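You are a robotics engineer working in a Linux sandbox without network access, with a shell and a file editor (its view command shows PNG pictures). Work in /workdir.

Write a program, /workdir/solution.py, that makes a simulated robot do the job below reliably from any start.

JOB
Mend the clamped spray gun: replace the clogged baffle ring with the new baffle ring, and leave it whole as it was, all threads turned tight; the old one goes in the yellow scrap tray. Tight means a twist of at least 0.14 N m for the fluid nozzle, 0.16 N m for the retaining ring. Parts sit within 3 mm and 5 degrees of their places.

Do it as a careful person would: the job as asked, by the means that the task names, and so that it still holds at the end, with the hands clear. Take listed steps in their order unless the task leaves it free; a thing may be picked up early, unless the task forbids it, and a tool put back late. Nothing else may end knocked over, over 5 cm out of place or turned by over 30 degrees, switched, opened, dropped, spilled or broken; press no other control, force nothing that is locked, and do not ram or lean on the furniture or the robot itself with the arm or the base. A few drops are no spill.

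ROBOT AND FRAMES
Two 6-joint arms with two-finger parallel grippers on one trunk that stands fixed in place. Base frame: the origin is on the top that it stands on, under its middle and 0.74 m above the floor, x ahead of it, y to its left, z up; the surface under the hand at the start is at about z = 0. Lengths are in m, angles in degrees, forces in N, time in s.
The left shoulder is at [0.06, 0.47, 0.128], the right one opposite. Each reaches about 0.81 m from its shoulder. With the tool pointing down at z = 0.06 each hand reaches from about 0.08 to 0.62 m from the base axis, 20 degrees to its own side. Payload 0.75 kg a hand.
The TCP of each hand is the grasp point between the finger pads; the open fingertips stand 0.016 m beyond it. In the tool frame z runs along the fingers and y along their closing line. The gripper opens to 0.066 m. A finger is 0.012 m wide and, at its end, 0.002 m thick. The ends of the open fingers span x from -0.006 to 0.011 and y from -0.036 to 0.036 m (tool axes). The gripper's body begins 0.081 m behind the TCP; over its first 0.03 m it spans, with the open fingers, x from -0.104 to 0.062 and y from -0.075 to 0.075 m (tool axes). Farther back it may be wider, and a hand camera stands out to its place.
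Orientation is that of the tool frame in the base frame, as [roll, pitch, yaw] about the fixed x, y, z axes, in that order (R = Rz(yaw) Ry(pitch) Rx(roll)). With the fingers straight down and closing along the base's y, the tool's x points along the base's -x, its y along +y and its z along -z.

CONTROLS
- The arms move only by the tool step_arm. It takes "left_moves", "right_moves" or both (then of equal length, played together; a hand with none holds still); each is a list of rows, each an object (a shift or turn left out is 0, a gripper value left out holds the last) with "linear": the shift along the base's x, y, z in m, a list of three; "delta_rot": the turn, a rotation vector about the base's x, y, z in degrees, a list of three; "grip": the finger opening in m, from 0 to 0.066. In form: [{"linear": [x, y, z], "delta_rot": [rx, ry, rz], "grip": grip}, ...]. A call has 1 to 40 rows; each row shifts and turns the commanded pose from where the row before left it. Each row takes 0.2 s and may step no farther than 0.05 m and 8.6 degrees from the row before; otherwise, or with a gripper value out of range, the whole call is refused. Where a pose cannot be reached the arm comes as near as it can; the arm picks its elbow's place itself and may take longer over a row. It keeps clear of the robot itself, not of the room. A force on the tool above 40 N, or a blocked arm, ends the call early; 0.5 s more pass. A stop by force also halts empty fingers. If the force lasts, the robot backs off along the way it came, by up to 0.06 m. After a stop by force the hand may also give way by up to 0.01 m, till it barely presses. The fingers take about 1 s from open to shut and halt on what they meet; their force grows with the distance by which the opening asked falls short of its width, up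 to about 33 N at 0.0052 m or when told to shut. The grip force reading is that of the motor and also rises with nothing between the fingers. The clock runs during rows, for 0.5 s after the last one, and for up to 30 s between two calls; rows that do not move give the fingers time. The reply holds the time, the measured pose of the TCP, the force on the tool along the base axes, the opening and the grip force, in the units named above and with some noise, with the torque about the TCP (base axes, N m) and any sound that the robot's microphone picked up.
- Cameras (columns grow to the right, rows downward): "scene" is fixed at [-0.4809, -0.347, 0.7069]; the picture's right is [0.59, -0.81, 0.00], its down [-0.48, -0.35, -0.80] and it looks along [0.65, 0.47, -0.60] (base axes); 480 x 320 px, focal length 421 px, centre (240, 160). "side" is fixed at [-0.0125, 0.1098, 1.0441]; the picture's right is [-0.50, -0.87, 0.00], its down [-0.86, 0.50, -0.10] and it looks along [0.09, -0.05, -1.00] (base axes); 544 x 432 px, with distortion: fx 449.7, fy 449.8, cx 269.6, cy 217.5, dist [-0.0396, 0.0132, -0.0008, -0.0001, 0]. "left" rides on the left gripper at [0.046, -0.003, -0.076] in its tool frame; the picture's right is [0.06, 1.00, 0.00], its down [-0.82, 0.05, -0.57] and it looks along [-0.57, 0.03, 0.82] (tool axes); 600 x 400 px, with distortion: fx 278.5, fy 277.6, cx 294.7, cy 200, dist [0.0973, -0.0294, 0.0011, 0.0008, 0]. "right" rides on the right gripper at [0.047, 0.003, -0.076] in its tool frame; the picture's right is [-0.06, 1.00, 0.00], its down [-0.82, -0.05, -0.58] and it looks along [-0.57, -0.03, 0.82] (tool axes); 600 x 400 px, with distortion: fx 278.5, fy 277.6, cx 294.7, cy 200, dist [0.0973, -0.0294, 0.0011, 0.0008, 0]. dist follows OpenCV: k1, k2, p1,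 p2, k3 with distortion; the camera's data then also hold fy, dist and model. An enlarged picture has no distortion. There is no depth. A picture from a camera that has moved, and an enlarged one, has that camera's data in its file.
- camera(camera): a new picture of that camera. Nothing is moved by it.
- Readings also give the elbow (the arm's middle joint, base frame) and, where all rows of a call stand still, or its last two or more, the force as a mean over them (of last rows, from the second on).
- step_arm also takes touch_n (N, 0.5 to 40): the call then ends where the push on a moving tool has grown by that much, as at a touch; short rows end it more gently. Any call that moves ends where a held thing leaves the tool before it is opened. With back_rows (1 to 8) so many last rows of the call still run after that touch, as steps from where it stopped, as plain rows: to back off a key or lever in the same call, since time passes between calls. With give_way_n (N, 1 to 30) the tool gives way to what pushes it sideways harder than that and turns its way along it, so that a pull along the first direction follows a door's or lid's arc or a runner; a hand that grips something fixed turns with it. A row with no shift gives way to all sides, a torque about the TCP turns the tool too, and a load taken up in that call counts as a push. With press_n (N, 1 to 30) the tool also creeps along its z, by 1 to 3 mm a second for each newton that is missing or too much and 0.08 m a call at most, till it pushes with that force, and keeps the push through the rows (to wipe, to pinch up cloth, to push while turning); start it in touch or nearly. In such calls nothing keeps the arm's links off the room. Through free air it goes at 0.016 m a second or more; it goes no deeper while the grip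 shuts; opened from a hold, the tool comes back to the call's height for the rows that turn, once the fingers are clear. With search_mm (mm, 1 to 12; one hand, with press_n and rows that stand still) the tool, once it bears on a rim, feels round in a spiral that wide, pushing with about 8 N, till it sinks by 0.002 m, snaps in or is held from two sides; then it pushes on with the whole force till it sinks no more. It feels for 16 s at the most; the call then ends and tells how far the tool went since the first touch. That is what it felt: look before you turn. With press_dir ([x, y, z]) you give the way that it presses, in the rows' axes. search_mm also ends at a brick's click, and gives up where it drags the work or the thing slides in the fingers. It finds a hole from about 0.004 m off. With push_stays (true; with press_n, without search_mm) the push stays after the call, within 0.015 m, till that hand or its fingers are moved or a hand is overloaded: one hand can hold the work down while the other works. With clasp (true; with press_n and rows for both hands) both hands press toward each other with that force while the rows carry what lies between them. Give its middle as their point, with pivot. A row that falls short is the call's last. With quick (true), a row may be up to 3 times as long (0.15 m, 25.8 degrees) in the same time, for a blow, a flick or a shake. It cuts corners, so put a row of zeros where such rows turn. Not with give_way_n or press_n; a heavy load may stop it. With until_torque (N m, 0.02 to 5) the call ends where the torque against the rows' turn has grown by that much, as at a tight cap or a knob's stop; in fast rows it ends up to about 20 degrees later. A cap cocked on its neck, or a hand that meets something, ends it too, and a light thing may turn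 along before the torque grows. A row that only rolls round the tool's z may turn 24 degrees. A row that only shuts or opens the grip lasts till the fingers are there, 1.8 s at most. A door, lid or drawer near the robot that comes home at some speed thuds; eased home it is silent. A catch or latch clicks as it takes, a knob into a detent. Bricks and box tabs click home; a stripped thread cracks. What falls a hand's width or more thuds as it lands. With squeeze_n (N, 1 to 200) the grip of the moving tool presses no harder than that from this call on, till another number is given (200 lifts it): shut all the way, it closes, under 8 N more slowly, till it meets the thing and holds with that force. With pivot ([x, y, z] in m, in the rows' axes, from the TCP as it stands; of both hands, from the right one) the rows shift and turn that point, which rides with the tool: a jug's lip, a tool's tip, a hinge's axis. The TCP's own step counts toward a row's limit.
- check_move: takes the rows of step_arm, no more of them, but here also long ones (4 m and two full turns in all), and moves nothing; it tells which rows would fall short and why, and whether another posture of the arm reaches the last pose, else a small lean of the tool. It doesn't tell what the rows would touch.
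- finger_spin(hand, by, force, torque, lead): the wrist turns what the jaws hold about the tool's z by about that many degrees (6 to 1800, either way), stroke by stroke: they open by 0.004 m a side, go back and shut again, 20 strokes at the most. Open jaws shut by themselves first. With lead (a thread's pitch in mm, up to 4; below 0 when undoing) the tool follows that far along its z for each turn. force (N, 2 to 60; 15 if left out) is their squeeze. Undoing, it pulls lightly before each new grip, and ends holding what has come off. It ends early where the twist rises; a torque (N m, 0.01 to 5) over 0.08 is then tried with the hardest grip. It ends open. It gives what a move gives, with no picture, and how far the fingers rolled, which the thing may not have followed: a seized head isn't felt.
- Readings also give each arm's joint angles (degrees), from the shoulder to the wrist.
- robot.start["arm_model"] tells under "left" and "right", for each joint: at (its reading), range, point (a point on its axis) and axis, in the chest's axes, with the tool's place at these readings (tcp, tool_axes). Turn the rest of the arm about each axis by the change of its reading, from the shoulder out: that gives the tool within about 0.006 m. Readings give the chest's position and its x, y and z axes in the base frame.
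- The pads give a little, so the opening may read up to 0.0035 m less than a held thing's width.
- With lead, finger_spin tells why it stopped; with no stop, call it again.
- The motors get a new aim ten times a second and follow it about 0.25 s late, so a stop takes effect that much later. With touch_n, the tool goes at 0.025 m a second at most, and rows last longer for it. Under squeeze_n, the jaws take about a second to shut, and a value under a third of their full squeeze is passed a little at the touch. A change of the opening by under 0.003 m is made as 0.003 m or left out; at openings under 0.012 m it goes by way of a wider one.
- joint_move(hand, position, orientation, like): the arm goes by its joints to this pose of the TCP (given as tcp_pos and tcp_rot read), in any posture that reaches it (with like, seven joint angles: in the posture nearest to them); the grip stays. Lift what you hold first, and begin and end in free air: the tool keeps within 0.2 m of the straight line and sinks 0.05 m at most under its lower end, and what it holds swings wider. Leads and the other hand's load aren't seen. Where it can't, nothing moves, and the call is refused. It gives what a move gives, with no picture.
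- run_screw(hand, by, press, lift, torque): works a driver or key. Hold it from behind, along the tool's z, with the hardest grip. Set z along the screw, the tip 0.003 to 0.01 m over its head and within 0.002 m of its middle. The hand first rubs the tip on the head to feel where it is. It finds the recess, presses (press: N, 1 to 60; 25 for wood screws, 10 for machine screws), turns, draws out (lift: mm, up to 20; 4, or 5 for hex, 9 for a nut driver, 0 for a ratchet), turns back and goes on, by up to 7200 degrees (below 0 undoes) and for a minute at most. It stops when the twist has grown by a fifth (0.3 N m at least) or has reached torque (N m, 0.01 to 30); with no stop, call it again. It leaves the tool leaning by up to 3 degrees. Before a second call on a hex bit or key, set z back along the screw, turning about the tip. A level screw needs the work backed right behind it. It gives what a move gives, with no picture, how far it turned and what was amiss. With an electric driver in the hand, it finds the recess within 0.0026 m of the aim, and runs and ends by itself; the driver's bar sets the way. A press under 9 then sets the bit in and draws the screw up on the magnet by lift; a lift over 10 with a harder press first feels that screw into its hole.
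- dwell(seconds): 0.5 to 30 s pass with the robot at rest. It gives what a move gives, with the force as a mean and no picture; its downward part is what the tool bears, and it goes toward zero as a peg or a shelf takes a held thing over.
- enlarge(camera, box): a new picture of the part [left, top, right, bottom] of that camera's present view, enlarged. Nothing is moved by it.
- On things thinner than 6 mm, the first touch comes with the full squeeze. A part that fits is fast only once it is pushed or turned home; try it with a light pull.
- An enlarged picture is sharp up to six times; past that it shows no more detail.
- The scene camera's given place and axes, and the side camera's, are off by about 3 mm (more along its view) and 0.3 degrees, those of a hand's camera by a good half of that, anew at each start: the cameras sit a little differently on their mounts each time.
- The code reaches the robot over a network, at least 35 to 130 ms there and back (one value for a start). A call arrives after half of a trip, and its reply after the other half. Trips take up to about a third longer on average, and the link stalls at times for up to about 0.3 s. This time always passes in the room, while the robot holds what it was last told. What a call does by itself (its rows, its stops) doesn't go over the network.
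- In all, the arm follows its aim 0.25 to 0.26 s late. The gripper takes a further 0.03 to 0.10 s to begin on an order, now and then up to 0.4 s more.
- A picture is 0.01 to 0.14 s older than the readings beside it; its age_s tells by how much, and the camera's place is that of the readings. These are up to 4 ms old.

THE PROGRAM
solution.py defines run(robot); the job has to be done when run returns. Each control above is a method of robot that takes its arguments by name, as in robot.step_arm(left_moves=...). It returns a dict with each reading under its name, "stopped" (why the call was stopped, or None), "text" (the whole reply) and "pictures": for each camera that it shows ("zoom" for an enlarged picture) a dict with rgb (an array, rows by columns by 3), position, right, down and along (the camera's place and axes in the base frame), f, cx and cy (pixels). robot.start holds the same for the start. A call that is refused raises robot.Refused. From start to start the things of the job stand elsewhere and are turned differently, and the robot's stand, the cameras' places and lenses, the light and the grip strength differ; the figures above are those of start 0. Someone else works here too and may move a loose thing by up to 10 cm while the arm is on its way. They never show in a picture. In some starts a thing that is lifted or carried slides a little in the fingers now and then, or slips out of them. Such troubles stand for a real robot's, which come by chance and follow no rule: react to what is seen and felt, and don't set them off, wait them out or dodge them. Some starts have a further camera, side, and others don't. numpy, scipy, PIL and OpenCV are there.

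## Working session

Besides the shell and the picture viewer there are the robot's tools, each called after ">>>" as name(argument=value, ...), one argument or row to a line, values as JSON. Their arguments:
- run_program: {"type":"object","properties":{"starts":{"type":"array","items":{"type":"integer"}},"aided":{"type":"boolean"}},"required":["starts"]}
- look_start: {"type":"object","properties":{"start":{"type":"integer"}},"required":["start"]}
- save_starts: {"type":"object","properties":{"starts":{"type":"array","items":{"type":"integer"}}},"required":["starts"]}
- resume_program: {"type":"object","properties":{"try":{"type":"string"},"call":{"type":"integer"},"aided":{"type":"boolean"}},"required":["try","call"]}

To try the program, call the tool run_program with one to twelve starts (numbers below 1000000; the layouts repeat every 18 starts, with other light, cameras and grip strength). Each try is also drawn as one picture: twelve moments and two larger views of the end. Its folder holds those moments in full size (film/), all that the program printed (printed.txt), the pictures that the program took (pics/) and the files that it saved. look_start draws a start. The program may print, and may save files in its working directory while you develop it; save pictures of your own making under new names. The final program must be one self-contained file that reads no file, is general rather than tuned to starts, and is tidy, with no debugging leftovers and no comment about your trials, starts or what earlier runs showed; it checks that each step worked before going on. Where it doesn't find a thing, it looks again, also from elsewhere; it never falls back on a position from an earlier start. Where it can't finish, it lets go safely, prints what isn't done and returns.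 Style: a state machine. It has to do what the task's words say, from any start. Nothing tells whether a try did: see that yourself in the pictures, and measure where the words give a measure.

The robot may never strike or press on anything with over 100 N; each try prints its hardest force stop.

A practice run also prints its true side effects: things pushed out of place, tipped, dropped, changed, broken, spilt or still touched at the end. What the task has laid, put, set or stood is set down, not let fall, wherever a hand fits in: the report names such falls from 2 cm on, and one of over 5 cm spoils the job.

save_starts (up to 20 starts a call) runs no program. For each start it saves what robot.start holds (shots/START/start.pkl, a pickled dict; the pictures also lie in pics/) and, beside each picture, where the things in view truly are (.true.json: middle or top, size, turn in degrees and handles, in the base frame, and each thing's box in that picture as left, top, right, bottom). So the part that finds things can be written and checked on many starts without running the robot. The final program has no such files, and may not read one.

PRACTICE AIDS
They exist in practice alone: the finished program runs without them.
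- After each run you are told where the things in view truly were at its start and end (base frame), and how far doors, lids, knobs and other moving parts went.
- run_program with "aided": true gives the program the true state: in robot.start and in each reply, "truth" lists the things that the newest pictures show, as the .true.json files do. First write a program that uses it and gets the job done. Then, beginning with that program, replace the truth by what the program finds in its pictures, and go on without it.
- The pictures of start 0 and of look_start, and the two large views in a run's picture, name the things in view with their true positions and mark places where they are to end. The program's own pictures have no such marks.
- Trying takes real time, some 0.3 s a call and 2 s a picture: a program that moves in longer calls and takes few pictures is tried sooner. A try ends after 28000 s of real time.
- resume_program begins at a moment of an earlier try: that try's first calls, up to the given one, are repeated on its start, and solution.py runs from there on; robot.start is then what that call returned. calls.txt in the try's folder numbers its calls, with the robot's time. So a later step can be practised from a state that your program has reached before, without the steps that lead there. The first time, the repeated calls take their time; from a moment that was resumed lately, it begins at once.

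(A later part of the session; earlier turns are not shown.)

View /workdir/view/scene0.png

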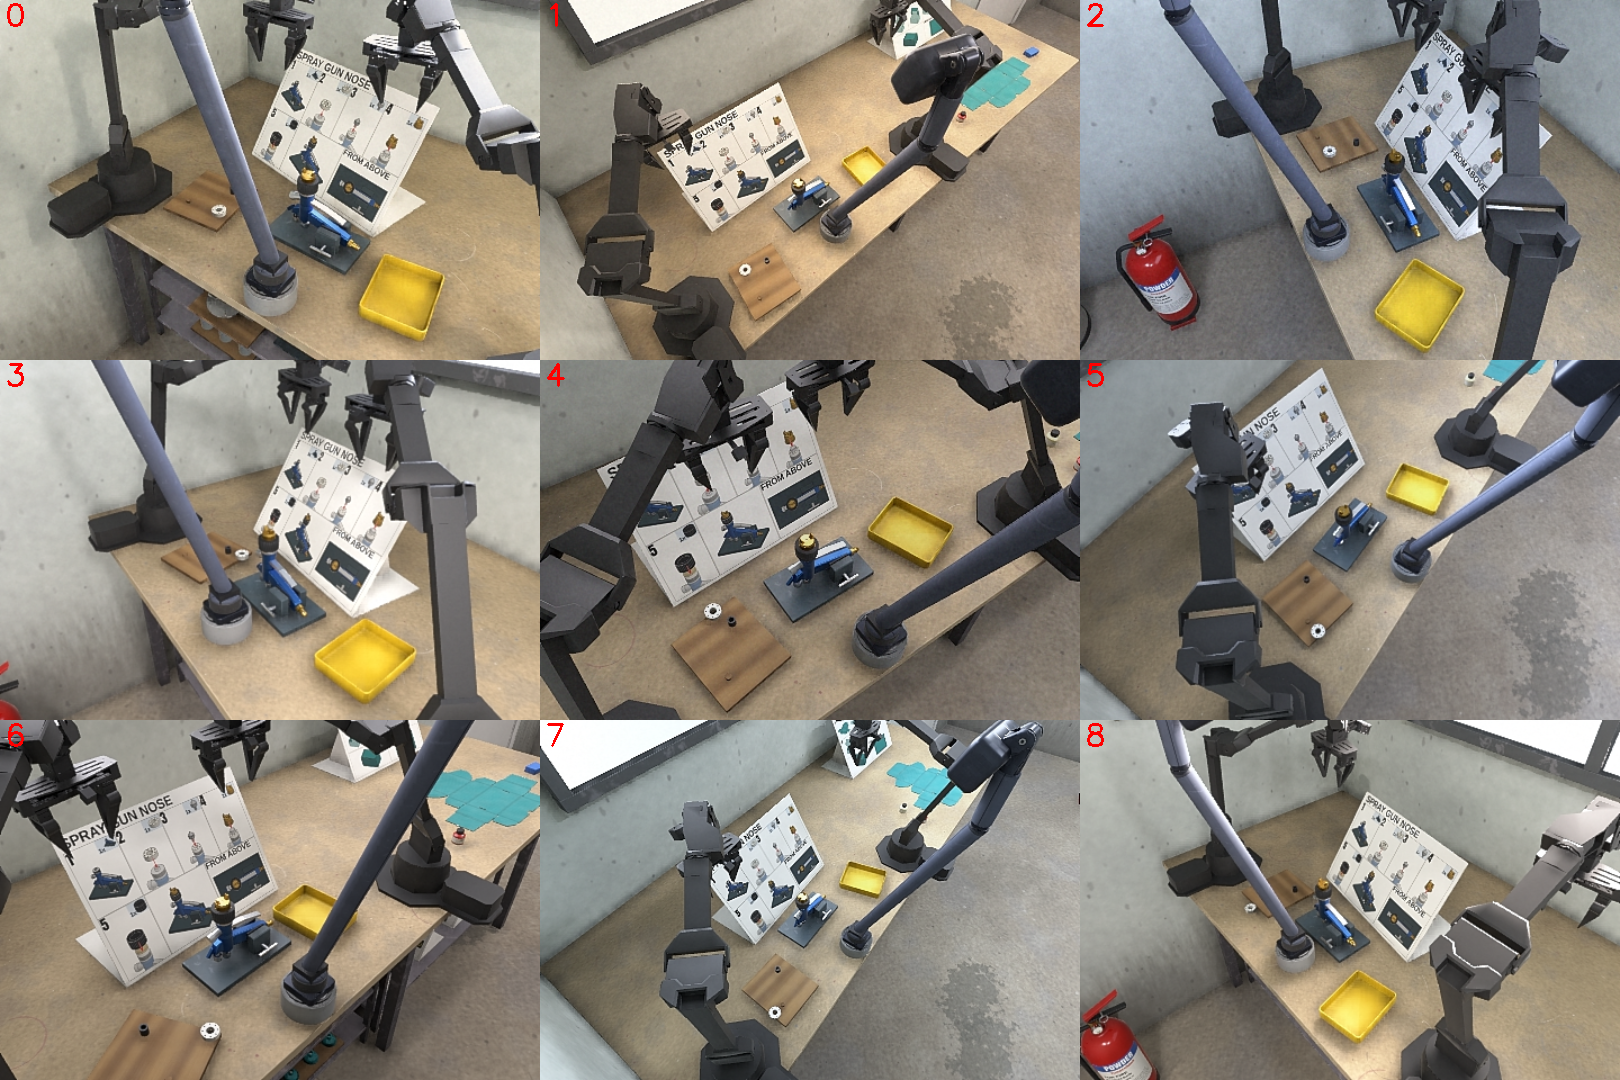

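View /workdir/view/side0.png

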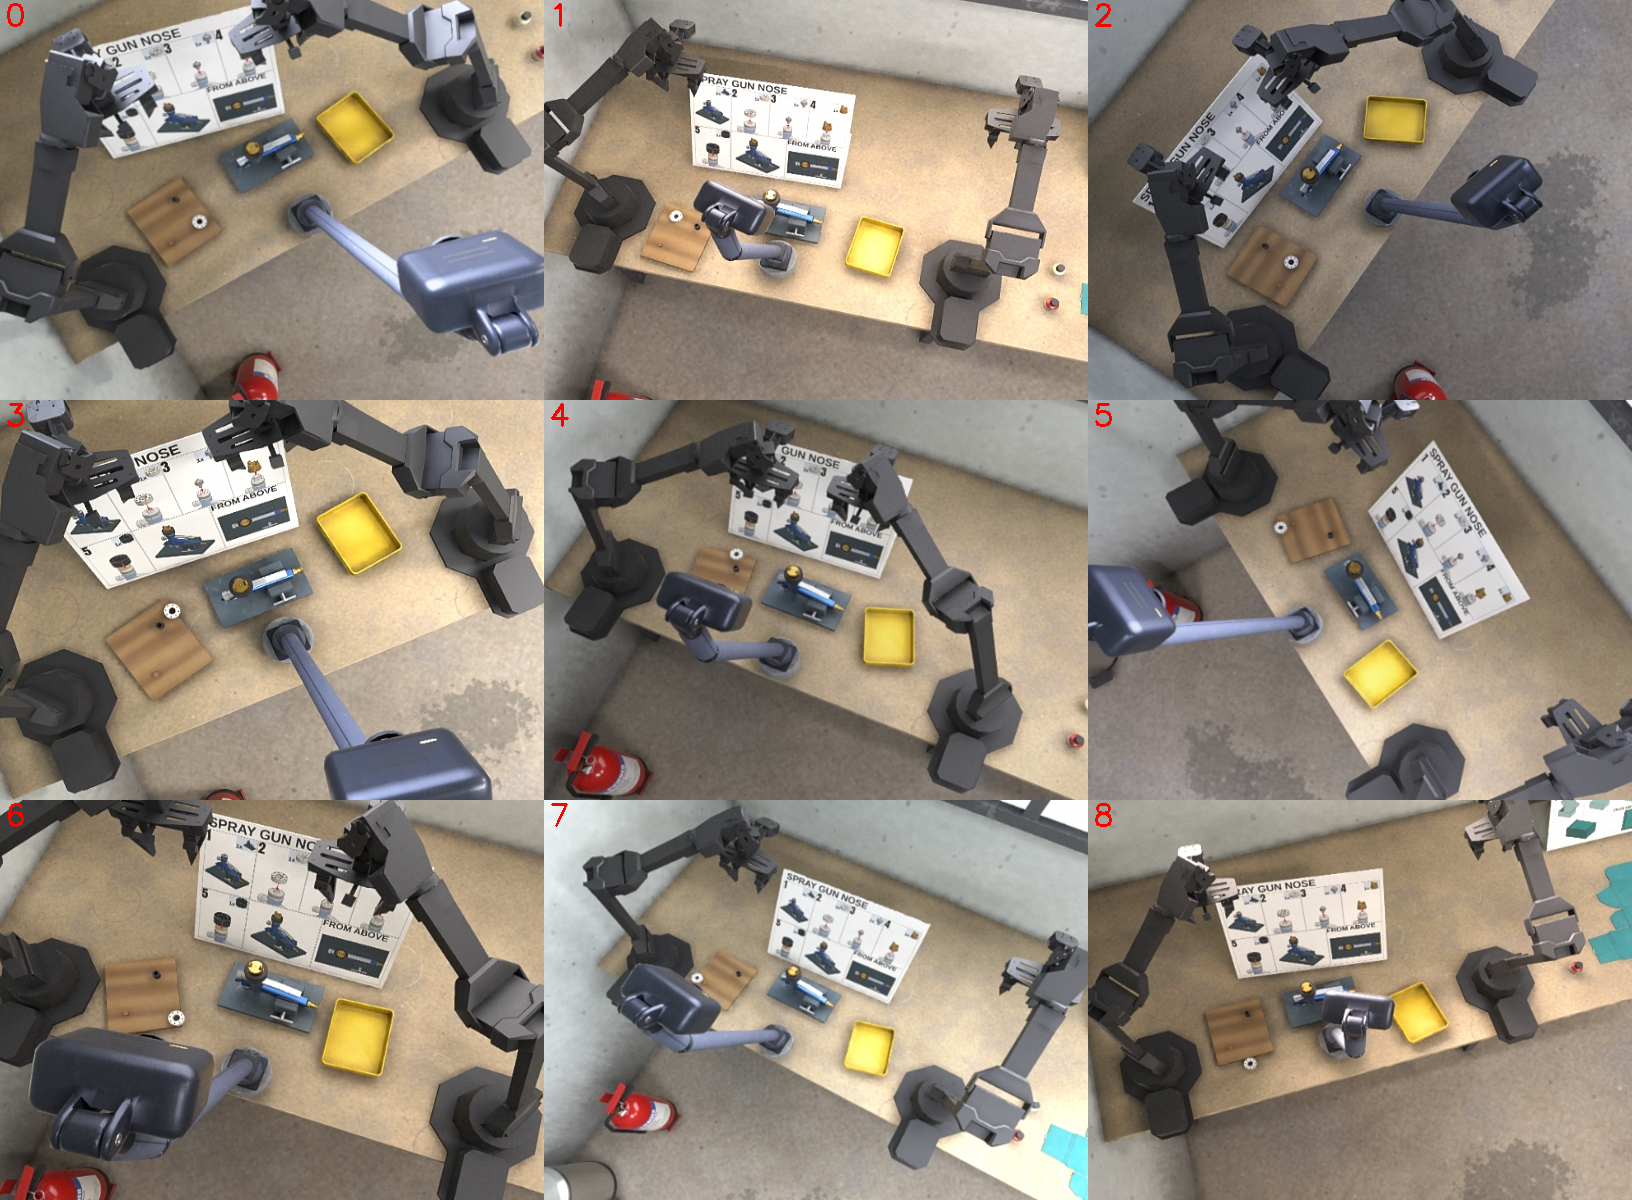

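View /workdir/view/side1.png

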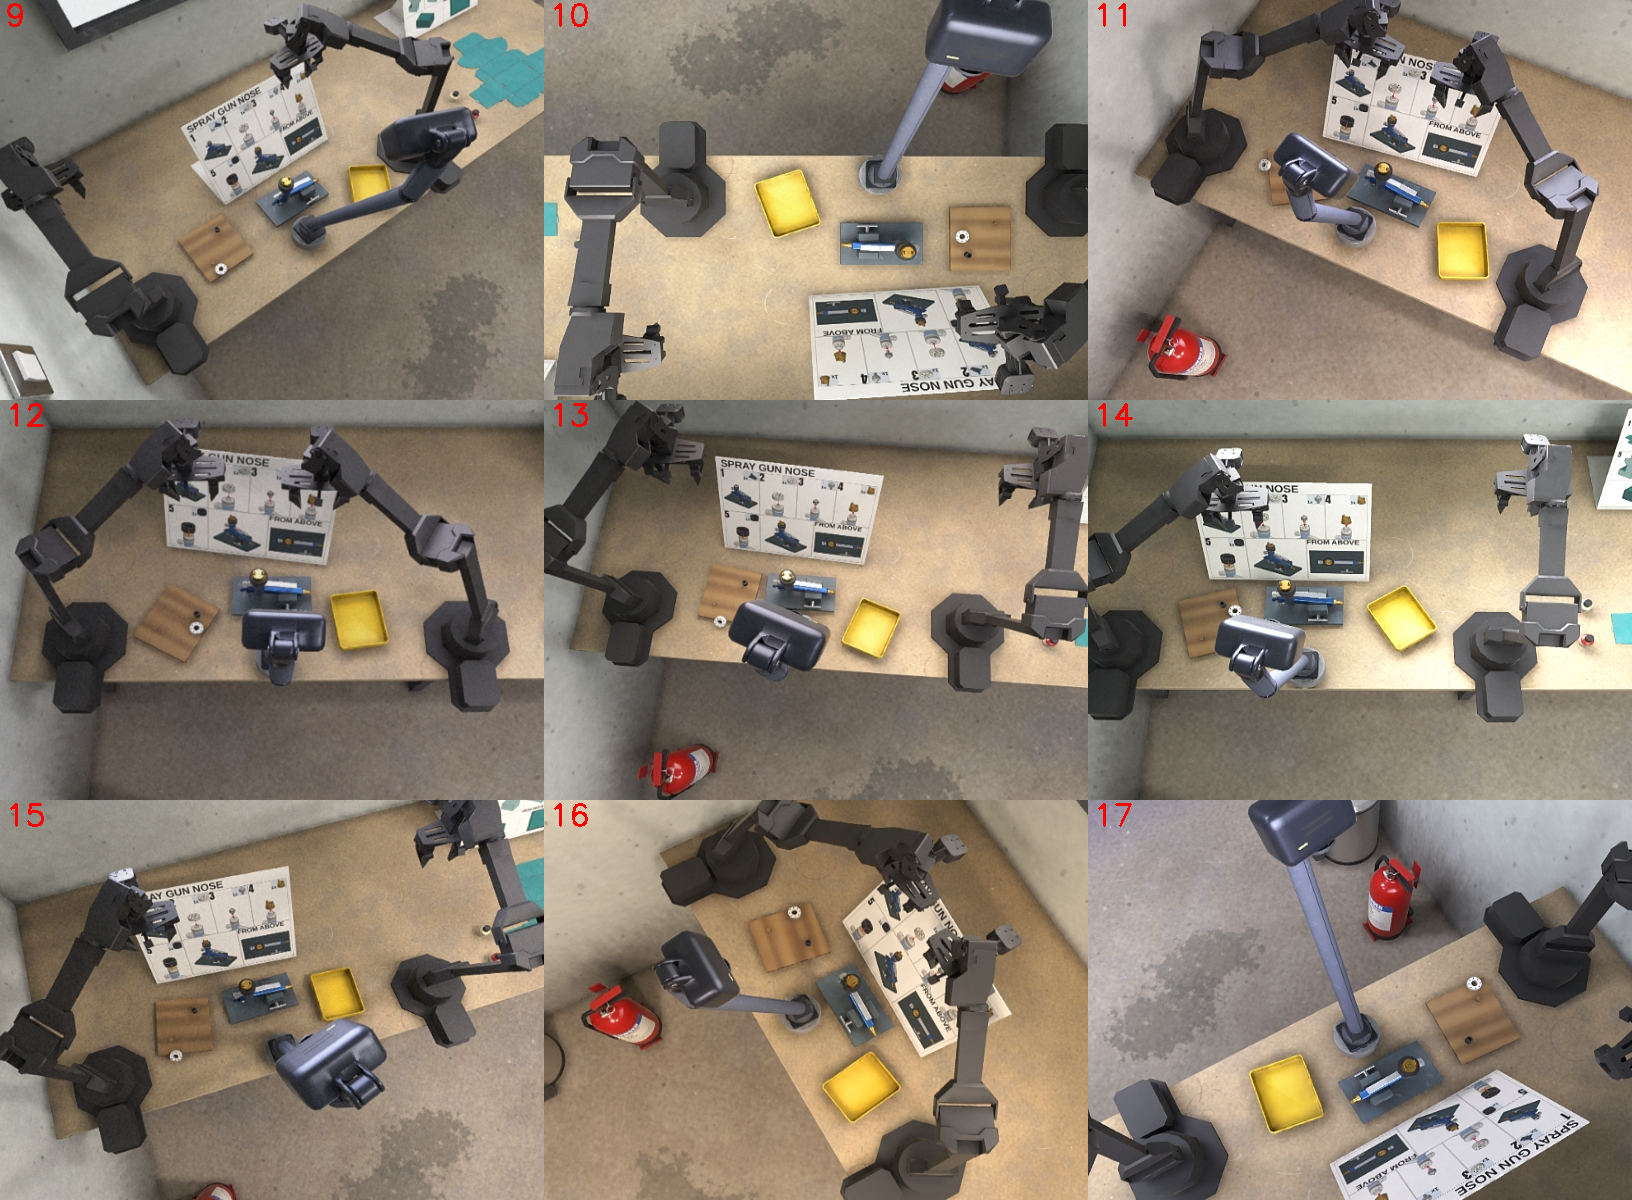

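```bash
cd /workdir; cat > solution.py <<'EOF'
import numpy as np, pickle
from scipy.spatial.transform import Rotation as Rot

def proj(p, X):
    d = np.array(X) - p['position']
    z = d @ p['along']
    return p['cx'] + p['f'] * (d @ p['right']) / z, p['cy'] + p['f'] * (d @ p['down']) / z

def run(robot):
    s = robot.start
    T = {t['name']: t for t in s['truth']}
    print(s['truth'])
    cur = {h: [np.array(s[h + '_tcp_pos']), Rot.from_euler('xyz', s[h + '_tcp_rot'], degrees=True)] for h in ('left', 'right')}
    def go(h, p, R):
        p0, R0 = cur[h]
        d = np.array(p) - p0
        rv = (R * R0.inv()).as_rotvec(degrees=True)
        n = int(max(np.ceil(np.linalg.norm(d) / 0.03), np.ceil(np.linalg.norm(rv) / 8), 1))
        rows = [{'linear': list(d / n), 'delta_rot': list(rv / n)} for _ in range(n)]
        print(robot.check_move(**{h + '_moves': rows})['text'])
        r = robot.step_arm(**{h + '_moves': rows})
        print(r['text'])
        print(r.keys(), r['pictures'].keys())
        cur[h] = [np.array(p), R]
        return r
    D = Rot.from_euler('xyz', [180, 0, 180], degrees=True)
    go('right', [0.25, -0.4, 0.33], D)
    go('left', [0.25, 0.4, 0.33], D)
    g = np.array(T['air cap']['centre'])
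    for cam in ('scene', 'side'):
        p = s['pictures'][cam]
        for X, w in ((g - [0, 0, 0.02], 25), (T['gun parts board']['centre'], 50), (T['spray gun leaflet']['centre'], 110)):
            u, v = proj(p, X)
            r = robot.enlarge(camera=cam, box=[int(u - w), int(v - w), int(u + w), int(v + w)])
            print(r['text'], {k: (v.shape if k == 'rgb' else v) for k, v in r['pictures']['zoom'].items()})
    go('left', g + [0, 0, 0.17], D)
    go('left', g + [0, 0, 0.06], D)
    r = robot.enlarge(camera='left', box=[200, 0, 400, 200])
    go('left', g + [-0.03, 0, 0.08], D)
    r = robot.enlarge(camera='left', box=[200, 50, 400, 250])
    b = np.array(T['gun parts board']['centre'])
    go('left', [b[0] - 0.03, b[1], 0.24], D)
    go('left', [b[0] - 0.03, b[1], 0.10], D)
    r = robot.enlarge(camera='left', box=[150, 0, 450, 300])
EOF
```

```text
(no output)
```

>>> run_program(
  starts=[0],
  aided=true,
)

```text
start 0: the program crashed; ended at 6 s after 10 calls; force stops 0; side effects: none; picture: runs/002_start0/film.png
truly, at the start (base frame, m): new baffle ring middle [0.111, 0.226, 0.017], turned -48.0 degrees; air cap middle [0.179, 0.04, 0.155], turned -90.0 degrees; retaining ring middle [0.179, 0.04, 0.136], turned -90.0 degrees; scrap top [0.135, -0.203, 0.004], turned -83.0 degrees; spray gun leaflet middle [0.397, 0.097, 0.133], turned -104.0 degrees; clamped spray gun middle [0.179, 0.01, 0.068], turned -90.0 degrees; gun parts board middle [0.143, 0.277, 0.014], turned -84.0 degrees; yellow scrap tray middle [0.135, -0.203, 0.015], turned -83.0 degrees
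truly, at the end (base frame, m): new baffle ring middle [0.111, 0.226, 0.017], turned -48.0 degrees; air cap middle [0.179, 0.04, 0.155], turned -90.0 degrees; retaining ring middle [0.179, 0.04, 0.136], turned -90.0 degrees; scrap top [0.135, -0.203, 0.004], turned -83.0 degrees; gun parts board middle [0.143, 0.277, 0.014], turned -84.0 degrees; yellow scrap tray middle [0.135, -0.203, 0.015], turned -83.0 degrees; spray gun leaflet middle [0.397, 0.097, 0.133], turned -104.0 degrees; lacquer bottle middle [0.179, -0.71, 0.02], turned -180.0 degrees
t_torque', 'left_opening', 'left_gripper_force', 'left_joint angles', 'left_elbow', 'right_tcp_pos', 'right_tcp_rot', 'right_contact_force', 'right_wrist_torque', 'right_opening', 'right_gripper_force', 'right_joint angles', 'right_elbow', "left joints allow a turn about the tool's z of", 'chest position', 'chest axes', 'truth', 'pictures']) dict_keys([])
6.40 times; it has an f, cx and cy of its own {'position': array([-0.4809, -0.347 ,  0.7069]), 'right': array([ 0.59  , -0.8074,  0.    ]), 'down': array([-0.4816, -0.3519, -0.8026]), 'along': array([ 0.648 ,  0.4736, -0.5965]), 'f': 2696.8, 'cx': 22.4, 'cy': 147.2, 'age_s': 0.112, 'rgb': (320, 480, 3)}
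3.20 times; it has an f, cx and cy of its own {'position': array([-0.4809, -0.347 ,  0.7069]), 'right': array([ 0.59  , -0.8074,  0.    ]), 'down': array([-0.4816, -0.3519, -0.8026]), 'along': array([ 0.648 ,  0.4736, -0.5965]), 'f': 1348.4, 'cx': 406.4, 'cy': 118.4, 'age_s': 0.078, 'rgb': (320, 480, 3)}
1.45 times; it has an f, cx and cy of its own {'position': array([-0.4809, -0.347 ,  0.7069]), 'right': array([ 0.59  , -0.8074,  0.    ]), 'down': array([-0.4816, -0.3519, -0.8026]), 'along': array([ 0.648 ,  0.4736, -0.5965]), 'f': 612.9, 'cx': 154.2, 'cy': 225.5, 'age_s': 0.111, 'rgb': (320, 480, 3)}
8.70 times; it has an f, cx and cy of its own {'position': array([-0.0125,  0.1098,  1.0441]), 'right': array([-0.5001, -0.866 ,  0.    ]), 'down': array([-0.8618,  0.4977, -0.0983]), 'along': array([ 0.0851, -0.0491, -0.9952]), 'f': 3912.4, 'cx': 425.3, 'cy': 691.9, 'age_s': 0.088, 'rgb': (435, 544, 3)}
4.33 times; it has an f, cx and cy of its own {'position': array([-0.0125,  0.1098,  1.0441]), 'right': array([-0.5001, -0.866 ,  0.    ]), 'down': array([-0.8618,  0.4977, -0.0983]), 'along': array([ 0.0851, -0.0491, -0.9952]), 'f': 1946.5, 'cx': 696.1, 'cy': 123.7, 'age_s': 0.065, 'rgb': (435, 544, 3)}
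Traceback (most recent call last):
  File "solution.py", line 34, in run
    r = robot.enlarge(camera=cam, box=[int(u - w), int(v - w), int(u + w), int(v + w)])
Refused: -21 is not a number from 0 to 432
```

```bash
cd /workdir; ls -R runs/002_start0; cat runs/002_start0/calls.txt; head -c 5000 runs/002_start0/printed.txt | tail -c 3600; sed -i 's/box=\[int(u - w), int(v - w), int(u + w), int(v + w)\]/box=[max(0,int(u - w)), max(0,int(v - w)), min(470,int(u + w)), min(310,int(v + w))]/' solution.py
```

```text
runs/002_start0:
calls.txt
film
film.png
pics
printed.txt
solution.py

runs/002_start0/film:
00_0s.png
01_0s.png
02_0s.png
03_5s.png
04_5s.png
05_5s.png
06_5s.png
07_5s.png
08_5s.png
09_6s.png
10_6s.png
11_6s.png

runs/002_start0/pics:
000_left.json
000_left.png
000_right.json
000_right.png
000_scene.json
000_scene.png
000_side.json
000_side.png
005_zoom.json
005_zoom.png
007_zoom.json
007_zoom.png
008_zoom.json
008_zoom.png
009_zoom.json
009_zoom.png
010_zoom.json
010_zoom.png
1 0.1 s check_move
2 2.9 s step_arm
3 3.0 s check_move
4 5.0 s step_arm
5 5.1 s enlarge
6 5.2 s enlarge
7 5.3 s enlarge
8 5.4 s enlarge
9 5.5 s enlarge
[0.1079, 0.415, 0.425]
right_tcp_pos: [0.2532, -0.4015, 0.3355]
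right_tcp_rot: [179.6, -0.3, -179.9]
right_contact_force: [4.3, 1.2, 3.9]
right_wrist_torque: [0.04, -0.17, -0.02]
right_opening: 0.066
right_gripper_force: 0.1
right_joint angles: [19.1, -25.1, 0.0, 93.6, 0.5, 111.7, 19.2]
right_elbow: [-0.0098, -0.494, 0.4251]
right joints allow a turn about the tool's z of: [150.0, -190.0]
chest position: [0.0, -0.0001, 0.1282]
chest axes: [[1.0, 0.0, 0.0], [0.0, 1.0, 0.0], [0.0, 0.0, 1.0]]
dict_keys(['stopped', 'text', 'time_s', 'left_tcp_pos', 'left_tcp_rot', 'left_contact_force', 'left_wrist_torque', 'left_opening', 'left_gripper_force', 'left_joint angles', 'left_elbow', 'right_tcp_pos', 'right_tcp_rot', 'right_contact_force', 'right_wrist_torque', 'right_opening', 'right_gripper_force', 'right_joint angles', 'right_elbow', "right joints allow a turn about the tool's z of", 'chest position', 'chest axes', 'truth', 'pictures']) dict_keys([])
every row is in reach
time_s: 5.0
left_tcp_pos: [0.2526, 0.4003, 0.3318]
left_tcp_rot: [-179.8, 0.0, -179.9]
left_contact_force: [4.7, -2.3, 3.2]
left_wrist_torque: [-0.02, -0.18, 0.04]
left_opening: 0.066
left_gripper_force: 0.1
left_joint angles: [19.7, -25.6, 0.0, 94.7, 0.2, 110.9, 19.8]
left_elbow: [-0.011, 0.495, 0.424]
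right_tcp_pos: [0.2527, -0.4026, 0.3351]
right_tcp_rot: [179.6, -0.3, 179.9]
right_contact_force: [3.5, 1.4, 2.5]
right_wrist_torque: [-0.01, -0.12, -0.01]
right_opening: 0.066
right_gripper_force: 0.1
right_joint angles: [18.8, -25.3, 0.0, 93.7, 0.6, 111.8, 19.0]
right_elbow: [-0.0098, -0.494, 0.4251]
left joints allow a turn about the tool's z of: [190.0, -150.0]
chest position: [0.0, -0.0001, 0.1282]
chest axes: [[1.0, 0.0, 0.0], [0.0, 1.0, 0.0], [0.0, 0.0, 1.0]]
dict_keys(['stopped', 'text', 'time_s', 'left_tcp_pos', 'left_tcp_rot', 'left_contact_force', 'left_wrist_torque', 'left_opening', 'left_gripper_force', 'left_joint angles', 'left_elbow', 'right_tcp_pos', 'right_tcp_rot', 'right_contact_force', 'right_wrist_torque', 'right_opening', 'right_gripper_force', 'right_joint angles', 'right_elbow', "left joints allow a turn about the tool's z of", 'chest position', 'chest axes', 'truth', 'pictures']) dict_keys([])
6.40 times; it has an f, cx and cy of its own {'position': array([-0.4809, -0.347 ,  0.7069]), 'right': array([ 0.59  , -0.8074,  0.    ]), 'down': array([-0.4816, -0.3519, -0.8026]), 'along': array([ 0.648 ,  0.4736, -0.5965]), 'f': 2696.8, 'cx': 22.4, 'cy': 147.2, 'age_s': 0.112, 'rgb': (320, 480, 3)}
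3.20 times; it has an f, cx and cy of its own {'position': array([-0.4809, -0.347 ,  0.7069]), 'right': array([ 0.59  , -0.8074,  0.    ]), 'down': array([-0.4816, -0.3519, -0.8026]), 'along': array([ 0.648 ,  0.4736, -0.5965]), 'f': 1348.4, 'cx': 406.4, 'cy': 118.4, 'age_s': 0.078, 'rgb': (320, 480, 3)}
1.45 times; it has an f, cx and cy of its own {'position': array([-0.4809, -0.347 ,  0.7069]), 'right': array([ 0.59  , -0.8074,  0.    ]), 'down': array([-0.4816, -0.3519, -0.8026]), 'along': array([ 0.648 ,  0.4736, -0.5965]), 'f': 612.9, 'cx': 154.2, 'cy': 225.5, 'age_s': 0.111, 'rgb': (320, 480, 3)}
8.70 times; it has an f, cx and cy of its own {'position': array([-0.0125,  0.1098,  1.0441]), 'right': array([-0.5001, -0.866 ,  0.    ]), 'down': array([-0.8618,  0.4977, -0.0983]), 'along': array([ 0.0851, -0.0491, -0.9952]), 'f': 3912.4, 'cx': 425.3, 'cy': 691.9, 'age_s': 0.088, 'rgb': (435, 544, 3)}
4.33 times; it has an f, cx and cy of its own {'position': array([-0.0125,  0.1098,  1.0441]), 'right': array([-0.5001, -0.866 ,  0.    ]), 'down': array([-0.86
```

>>> run_program(
  starts=[0],
  aided=true,
)

```text
start 0: the program ran to its end; ended at 16 s after 23 calls; force stops 0; side effects: none; picture: runs/003_start0/film.png
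truly, at the start (base frame, m): new baffle ring middle [0.111, 0.226, 0.017], turned -48.0 degrees; air cap middle [0.179, 0.04, 0.155], turned -90.0 degrees; retaining ring middle [0.179, 0.04, 0.136], turned -90.0 degrees; scrap top [0.135, -0.203, 0.004], turned -83.0 degrees; spray gun leaflet middle [0.397, 0.097, 0.133], turned -104.0 degrees; clamped spray gun middle [0.179, 0.01, 0.068], turned -90.0 degrees; gun parts board middle [0.143, 0.277, 0.014], turned -84.0 degrees; yellow scrap tray middle [0.135, -0.203, 0.015], turned -83.0 degrees
truly, at the end (base frame, m): new baffle ring middle [0.111, 0.226, 0.017], turned -48.0 degrees; air cap middle [0.179, 0.04, 0.155], turned -90.0 degrees; retaining ring middle [0.179, 0.04, 0.136], turned -90.0 degrees; scrap top [0.135, -0.203, 0.004], turned -83.0 degrees; gun parts board middle [0.143, 0.277, 0.014], turned -84.0 degrees; clamped spray gun middle [0.179, 0.01, 0.068], turned -90.0 degrees; spray gun leaflet middle [0.397, 0.097, 0.133], turned -104.0 degrees; yellow scrap tray middle [0.135, -0.203, 0.015], turned -83.0 degrees; lacquer bottle middle [0.179, -0.71, 0.02], turned -180.0 degrees
reach
time_s: 14.4
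left_tcp_pos: [0.112, 0.2732, 0.2425]
left_tcp_rot: [-179.9, 0.5, 180.0]
left_contact_force: [0.5, -4.5, 3.3]
left_wrist_torque: [-0.14, -0.03, -0.02]
left_opening: 0.066
left_gripper_force: 0.1
left_joint angles: [75.7, -29.6, 0.0, 115.0, -0.5, 94.4, 75.6]
left_elbow: [0.0361, 0.563, 0.418]
right_tcp_pos: [0.2516, -0.4031, 0.3349]
right_tcp_rot: [179.6, -0.4, 179.9]
right_contact_force: [1.9, 1.5, 1.4]
right_wrist_torque: [0.02, -0.09, -0.03]
right_opening: 0.066
right_gripper_force: 0.0
right_joint angles: [18.7, -25.4, 0.0, 93.9, 0.6, 111.9, 19.0]
right_elbow: [-0.0111, -0.4941, 0.4252]
left joints allow a turn about the tool's z of: [250.0, -100.0]
chest position: [0.0, -0.0001, 0.1282]
chest axes: [[1.0, 0.0, 0.0], [0.0, 1.0, 0.0], [0.0, 0.0, 1.0]]
dict_keys(['stopped', 'text', 'time_s', 'left_tcp_pos', 'left_tcp_rot', 'left_contact_force', 'left_wrist_torque', 'left_opening', 'left_gripper_force', 'left_joint angles', 'left_elbow', 'right_tcp_pos', 'right_tcp_rot', 'right_contact_force', 'right_wrist_torque', 'right_opening', 'right_gripper_force', 'right_joint angles', 'right_elbow', "left joints allow a turn about the tool's z of", 'chest position', 'chest axes', 'truth', 'pictures']) dict_keys([])
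every row is in reach
time_s: 16.1
left_tcp_pos: [0.1103, 0.2789, 0.107]
left_tcp_rot: [-179.2, 0.7, 180.0]
left_contact_force: [0.1, -0.2, 2.6]
left_wrist_torque: [0.1, 0.04, 0.01]
left_opening: 0.066
left_gripper_force: 0.0
left_joint angles: [75.7, -26.8, 0.0, 139.6, -0.4, 66.3, 75.8]
left_elbow: [0.04, 0.55, 0.4231]
right_tcp_pos: [0.2514, -0.4031, 0.3349]
right_tcp_rot: [179.6, -0.4, 179.9]
right_contact_force: [2.4, 1.0, 1.6]
right_wrist_torque: [-0.02, -0.04, -0.03]
right_opening: 0.066
right_gripper_force: 0.1
right_joint angles: [18.7, -25.5, 0.0, 93.9, 0.6, 111.9, 19.0]
right_elbow: [-0.0111, -0.4941, 0.424]
left joints allow a turn about the tool's z of: [250.0, -100.0]
chest position: [0.0, -0.0001, 0.1282]
chest axes: [[1.0, 0.0, 0.0], [0.0, 1.0, 0.0], [0.0, 0.0, 1.0]]
dict_keys(['stopped', 'text', 'time_s', 'left_tcp_pos', 'left_tcp_rot', 'left_contact_force', 'left_wrist_torque', 'left_opening', 'left_gripper_force', 'left_joint angles', 'left_elbow', 'right_tcp_pos', 'right_tcp_rot', 'right_contact_force', 'right_wrist_torque', 'right_opening', 'right_gripper_force', 'right_joint angles', 'right_elbow', "left joints allow a turn about the tool's z of", 'chest position', 'chest axes', 'truth', 'pictures']) dict_keys([])
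```

View /workdir/view/a.png

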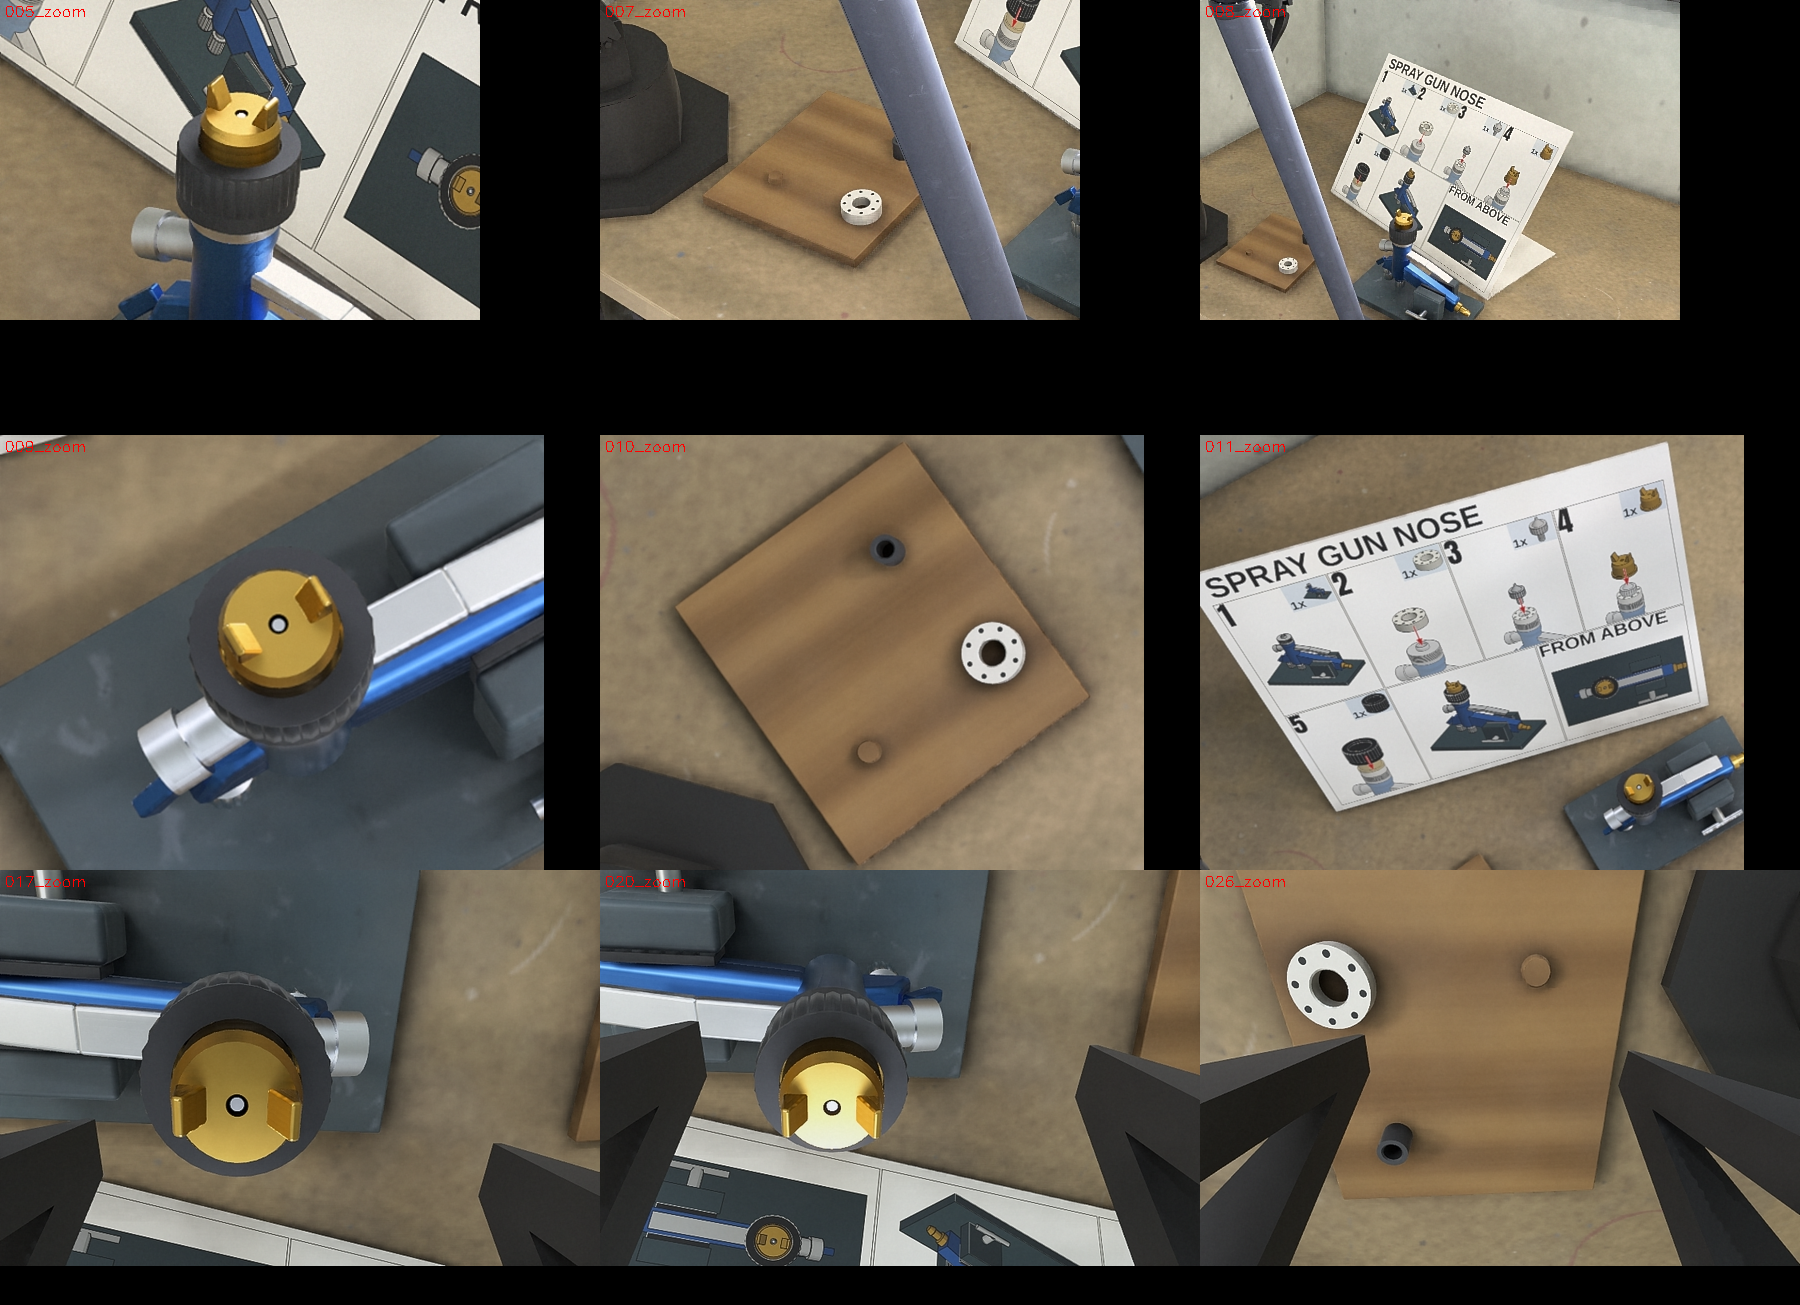

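```bash
cd /workdir; cat > dev.py <<'EOF'
import numpy as np, pickle
from scipy.spatial.transform import Rotation as Rot
def RD(yaw=0.0):
    return Rot.from_euler('z', yaw, degrees=True) * Rot.from_euler('xyz', [180, 0, 180], degrees=True)
class Dev:
    def __init__(s, robot):
        s.robot = robot; s.log = []; s.last = robot.start
        s.cur = {h: [np.array(s.last[h + '_tcp_pos']), Rot.from_euler('xyz', s.last[h + '_tcp_rot'], degrees=True)] for h in ('left', 'right')}
        s.log.append(('start', {}, robot.start))
    def call(s, name, tag='', **kw):
        r = getattr(s.robot, name)(**kw)
        s.log.append((name, dict(kw, tag=tag), r))
        if 'left_tcp_pos' in r: s.last = r
        return r
    def show(s, h, tag=''):
        r = s.last
        print(tag, 't', r['time_s'], 'cmd', np.round(s.cur[h][0], 4), 'pos', r[h + '_tcp_pos'], r[h + '_tcp_rot'], 'F', r[h + '_contact_force'], 'T', r[h + '_wrist_torque'], 'open', r[h + '_opening'], r[h + '_gripper_force'], r['stopped'])
    def go(s, h, p, R, step=0.03, grip=None, hold=0, **kw):
        p0, R0 = s.cur[h]
        d = np.array(p) - p0
        rv = (R * R0.inv()).as_rotvec(degrees=True)
        n = int(max(np.ceil(np.linalg.norm(d) / step), np.ceil(np.linalg.norm(rv) / 8), 1))
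        rows = [{'linear': list(d / n), 'delta_rot': list(rv / n)} for _ in range(n)] + [{'linear': [0, 0, 0]}] * hold
        if grip is not None: rows[0] = dict(rows[0], grip=grip)
        r = s.call('step_arm', **{h + '_moves': rows}, **kw)
        s.cur[h] = [np.array(p, float), R]
        s.show(h)
        return r
    def save(s, name='log.pkl'):
        pickle.dump(s.log, open(name, 'wb'))
EOF
cat > solution.py <<'EOF'
import sys; sys.path.insert(0, '/workdir')
from dev import *
def run(robot):
    d = Dev(robot)
    T = {t['name']: t for t in robot.start['truth']}
    g = np.array(T['air cap']['centre']); b = np.array(T['gun parts board']['centre'])
    d.go('right', [0.25, -0.4, 0.33], RD())
    h = 'left'
    def shot(p, yaw=0, tilt=(0, 0, 0)):
        d.go(h, p, Rot.from_rotvec(tilt, degrees=True) * RD(yaw))
        r = d.call('camera', camera=h)
        if len(d.log) < 6: print(r['text'])
    shot([0.2, 0.2, 0.33])
    shot(g + [0, 0, 0.17])
    shot(g + [0, 0, 0.17], 0, (0, 20, 0))
    shot(g + [0, 0, 0.10])
    shot(g + [0, 0, 0.05])
    for y in (30, 60, 90, 60, 30, 0, -30, -60, -90, -120, -90, -60, -30, 0):
        shot(g + [0, 0, 0.05], y)
    for dd in ([0.01, 0, 0], [0, 0, 0], [-0.01, 0, 0], [0, 0, 0], [0, 0.01, 0], [0, 0, 0], [0, -0.01, 0], [0, 0, 0], [0, 0, 0.02], [0, 0, 0]):
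        shot(g + [0, 0, 0.05] + dd)
    shot([b[0] - 0.03, b[1], 0.24])
    shot([b[0] - 0.03, b[1], 0.15])
    shot([b[0] - 0.03, b[1], 0.08])
    shot([b[0] + 0.03, b[1], 0.08])
    shot([b[0] + 0.03, b[1] - 0.06, 0.08])
    shot([b[0] - 0.03, b[1] - 0.06, 0.08])
    shot([b[0] - 0.03, b[1] - 0.06, 0.08], -60)
    shot([b[0] - 0.03, b[1] - 0.06, 0.2], -90)
    d.go(h, [0.25, 0.4, 0.33], RD())
    h = 'right'
    shot([0.12, -0.2, 0.3])
    shot([0.12, -0.2, 0.12])
    shot([0.12, -0.2, 0.3], 60)
    shot(g + [0, 0, 0.12])
    shot(g + [0, 0, 0.05])
    shot(g + [0, 0, 0.05], 60)
    shot(g + [0, 0, 0.05], -60)
    d.save()
EOF
```

```text
(no output)
```

>>> run_program(
  starts=[0],
  aided=true,
)

```text
start 0: the program ran to its end; ended at 73 s after 90 calls; force stops 0; side effects: none; picture: runs/004_start0/film.png
truly, at the start (base frame, m): new baffle ring middle [0.111, 0.226, 0.017], turned -48.0 degrees; air cap middle [0.179, 0.04, 0.155], turned -90.0 degrees; retaining ring middle [0.179, 0.04, 0.136], turned -90.0 degrees; scrap top [0.135, -0.203, 0.004], turned -83.0 degrees; spray gun leaflet middle [0.397, 0.097, 0.133], turned -104.0 degrees; clamped spray gun middle [0.179, 0.01, 0.068], turned -90.0 degrees; gun parts board middle [0.143, 0.277, 0.014], turned -84.0 degrees; yellow scrap tray middle [0.135, -0.203, 0.015], turned -83.0 degrees
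truly, at the end (base frame, m): new baffle ring middle [0.111, 0.226, 0.017], turned -48.0 degrees; air cap middle [0.179, 0.04, 0.156], turned -90.0 degrees; fluid nozzle middle [0.179, 0.04, 0.142], turned -90.0 degrees; retaining ring middle [0.179, 0.04, 0.136], turned -90.0 degrees; scrap top [0.135, -0.203, 0.004], turned -83.0 degrees; clamped spray gun middle [0.179, 0.01, 0.068], turned -90.0 degrees; spray gun leaflet middle [0.397, 0.097, 0.133], turned -104.0 degrees; yellow scrap tray middle [0.135, -0.203, 0.015], turned -83.0 degrees; gun parts board middle [0.143, 0.277, 0.014], turned -84.0 degrees
 -0.4, -3.2] T [-0.14, -0.07, -0.03] open 0.066 0.0 None
 t 40.6 cmd [0.179 0.04  0.205] pos [0.1772, 0.0407, 0.1948] [178.5, 13.6, 179.0] F [1.7, -8.8, 2.4] T [0.17, 0.0, 0.01] open 0.066 0.1 None
 t 43.2 cmd [0.113 0.277 0.24 ] pos [0.1127, 0.2766, 0.2421] [-179.7, 13.8, 179.6] F [0.9, -4.3, 3.1] T [-0.2, 0.0, -0.1] open 0.066 0.0 None
 t 44.5 cmd [0.113 0.277 0.15 ] pos [0.1115, 0.2798, 0.1589] [-179.0, 13.9, 180.0] F [0.2, -0.2, 3.1] T [0.14, 0.03, 0.02] open 0.066 0.1 None
 t 45.8 cmd [0.113 0.277 0.08 ] pos [0.1113, 0.2801, 0.088] [-179.0, 13.9, 180.0] F [0.3, -0.6, 3.1] T [0.16, 0.02, 0.03] open 0.066 0.0 None
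 t 47.0 cmd [0.173 0.277 0.08 ] pos [0.1675, 0.2854, 0.0821] [-179.9, 13.9, 179.5] F [-1.6, 4.8, -0.3] T [0.19, 0.07, 0.02] open 0.066 0.1 None
 t 48.1 cmd [0.173 0.217 0.08 ] pos [0.1717, 0.2268, 0.0817] [-179.9, 13.7, 179.8] F [-1.2, 4.2, -0.1] T [0.14, 0.05, 0.02] open 0.066 0.0 None
 t 49.2 cmd [0.113 0.217 0.08 ] pos [0.1139, 0.2176, 0.0796] [179.9, 13.8, 179.8] F [0.0, -5.8, -0.6] T [-0.17, 0.0, -0.02] open 0.066 0.2 None
 t 51.5 cmd [0.113 0.217 0.08 ] pos [0.1117, 0.2201, 0.0799] [-179.5, 12.6, 120.1] F [0.2, -6.5, -0.2] T [0.19, 0.0, 0.01] open 0.066 0.0 None
 t 53.4 cmd [0.113 0.217 0.2  ] pos [0.1102, 0.2209, 0.1963] [-178.8, 12.3, 89.9] F [-0.3, -0.3, -4.1] T [-0.15, -0.07, 0.02] open 0.066 0.0 None
 t 56.5 cmd [0.25 0.4  0.33] pos [0.2473, 0.4007, 0.3302] [-179.3, 13.6, 179.1] F [-2.3, 0.2, -5.4] T [-0.1, -0.14, -0.02] open 0.066 0.0 None
 t 58.9 cmd [ 0.12 -0.2   0.3 ] pos [0.1201, -0.2066, 0.3056] [180.0, 0.4, -180.0] F [-0.4, -4.5, -3.3] T [-0.13, 0.08, -0.01] open 0.066 0.0 None
 t 60.8 cmd [ 0.12 -0.2   0.12] pos [0.1172, -0.2043, 0.1291] [179.1, 0.6, -179.9] F [0.5, -0.6, 2.5] T [-0.08, 0.03, 0.0] open 0.066 0.0 None
 t 63.1 cmd [ 0.12 -0.2   0.3 ] pos [0.1195, -0.2044, 0.3044] [179.0, 0.2, -120.1] F [-1.4, -3.9, -3.8] T [0.1, -0.01, 0.0] open 0.066 0.1 None
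 t 65.7 cmd [0.179 0.04  0.275] pos [0.1712, 0.0103, 0.2821] [179.8, 0.4, -173.3] F [-0.5, -3.2, -0.5] T [0.13, -0.05, 0.05] open 0.066 0.0 None
 t 67.0 cmd [0.179 0.04  0.205] pos [0.171, 0.0123, 0.1939] [-178.2, -0.2, -173.2] F [2.6, 11.8, 2.0] T [-0.11, -0.01, 0.0] open 0.066 0.1 None
 t 69.3 cmd [0.179 0.04  0.205] pos [0.1703, 0.0116, 0.1968] [179.5, -1.8, -113.7] F [1.2, 3.8, 0.3] T [-0.09, 0.0, -0.01] open 0.066 0.2 None
 t 73.2 cmd [0.179 0.04  0.205] pos [0.1716, 0.0102, 0.1998] [-179.6, 2.2, 126.7] F [0.1, -2.0, -1.4] T [0.07, -0.04, -0.02] open 0.066 0.0 None
```

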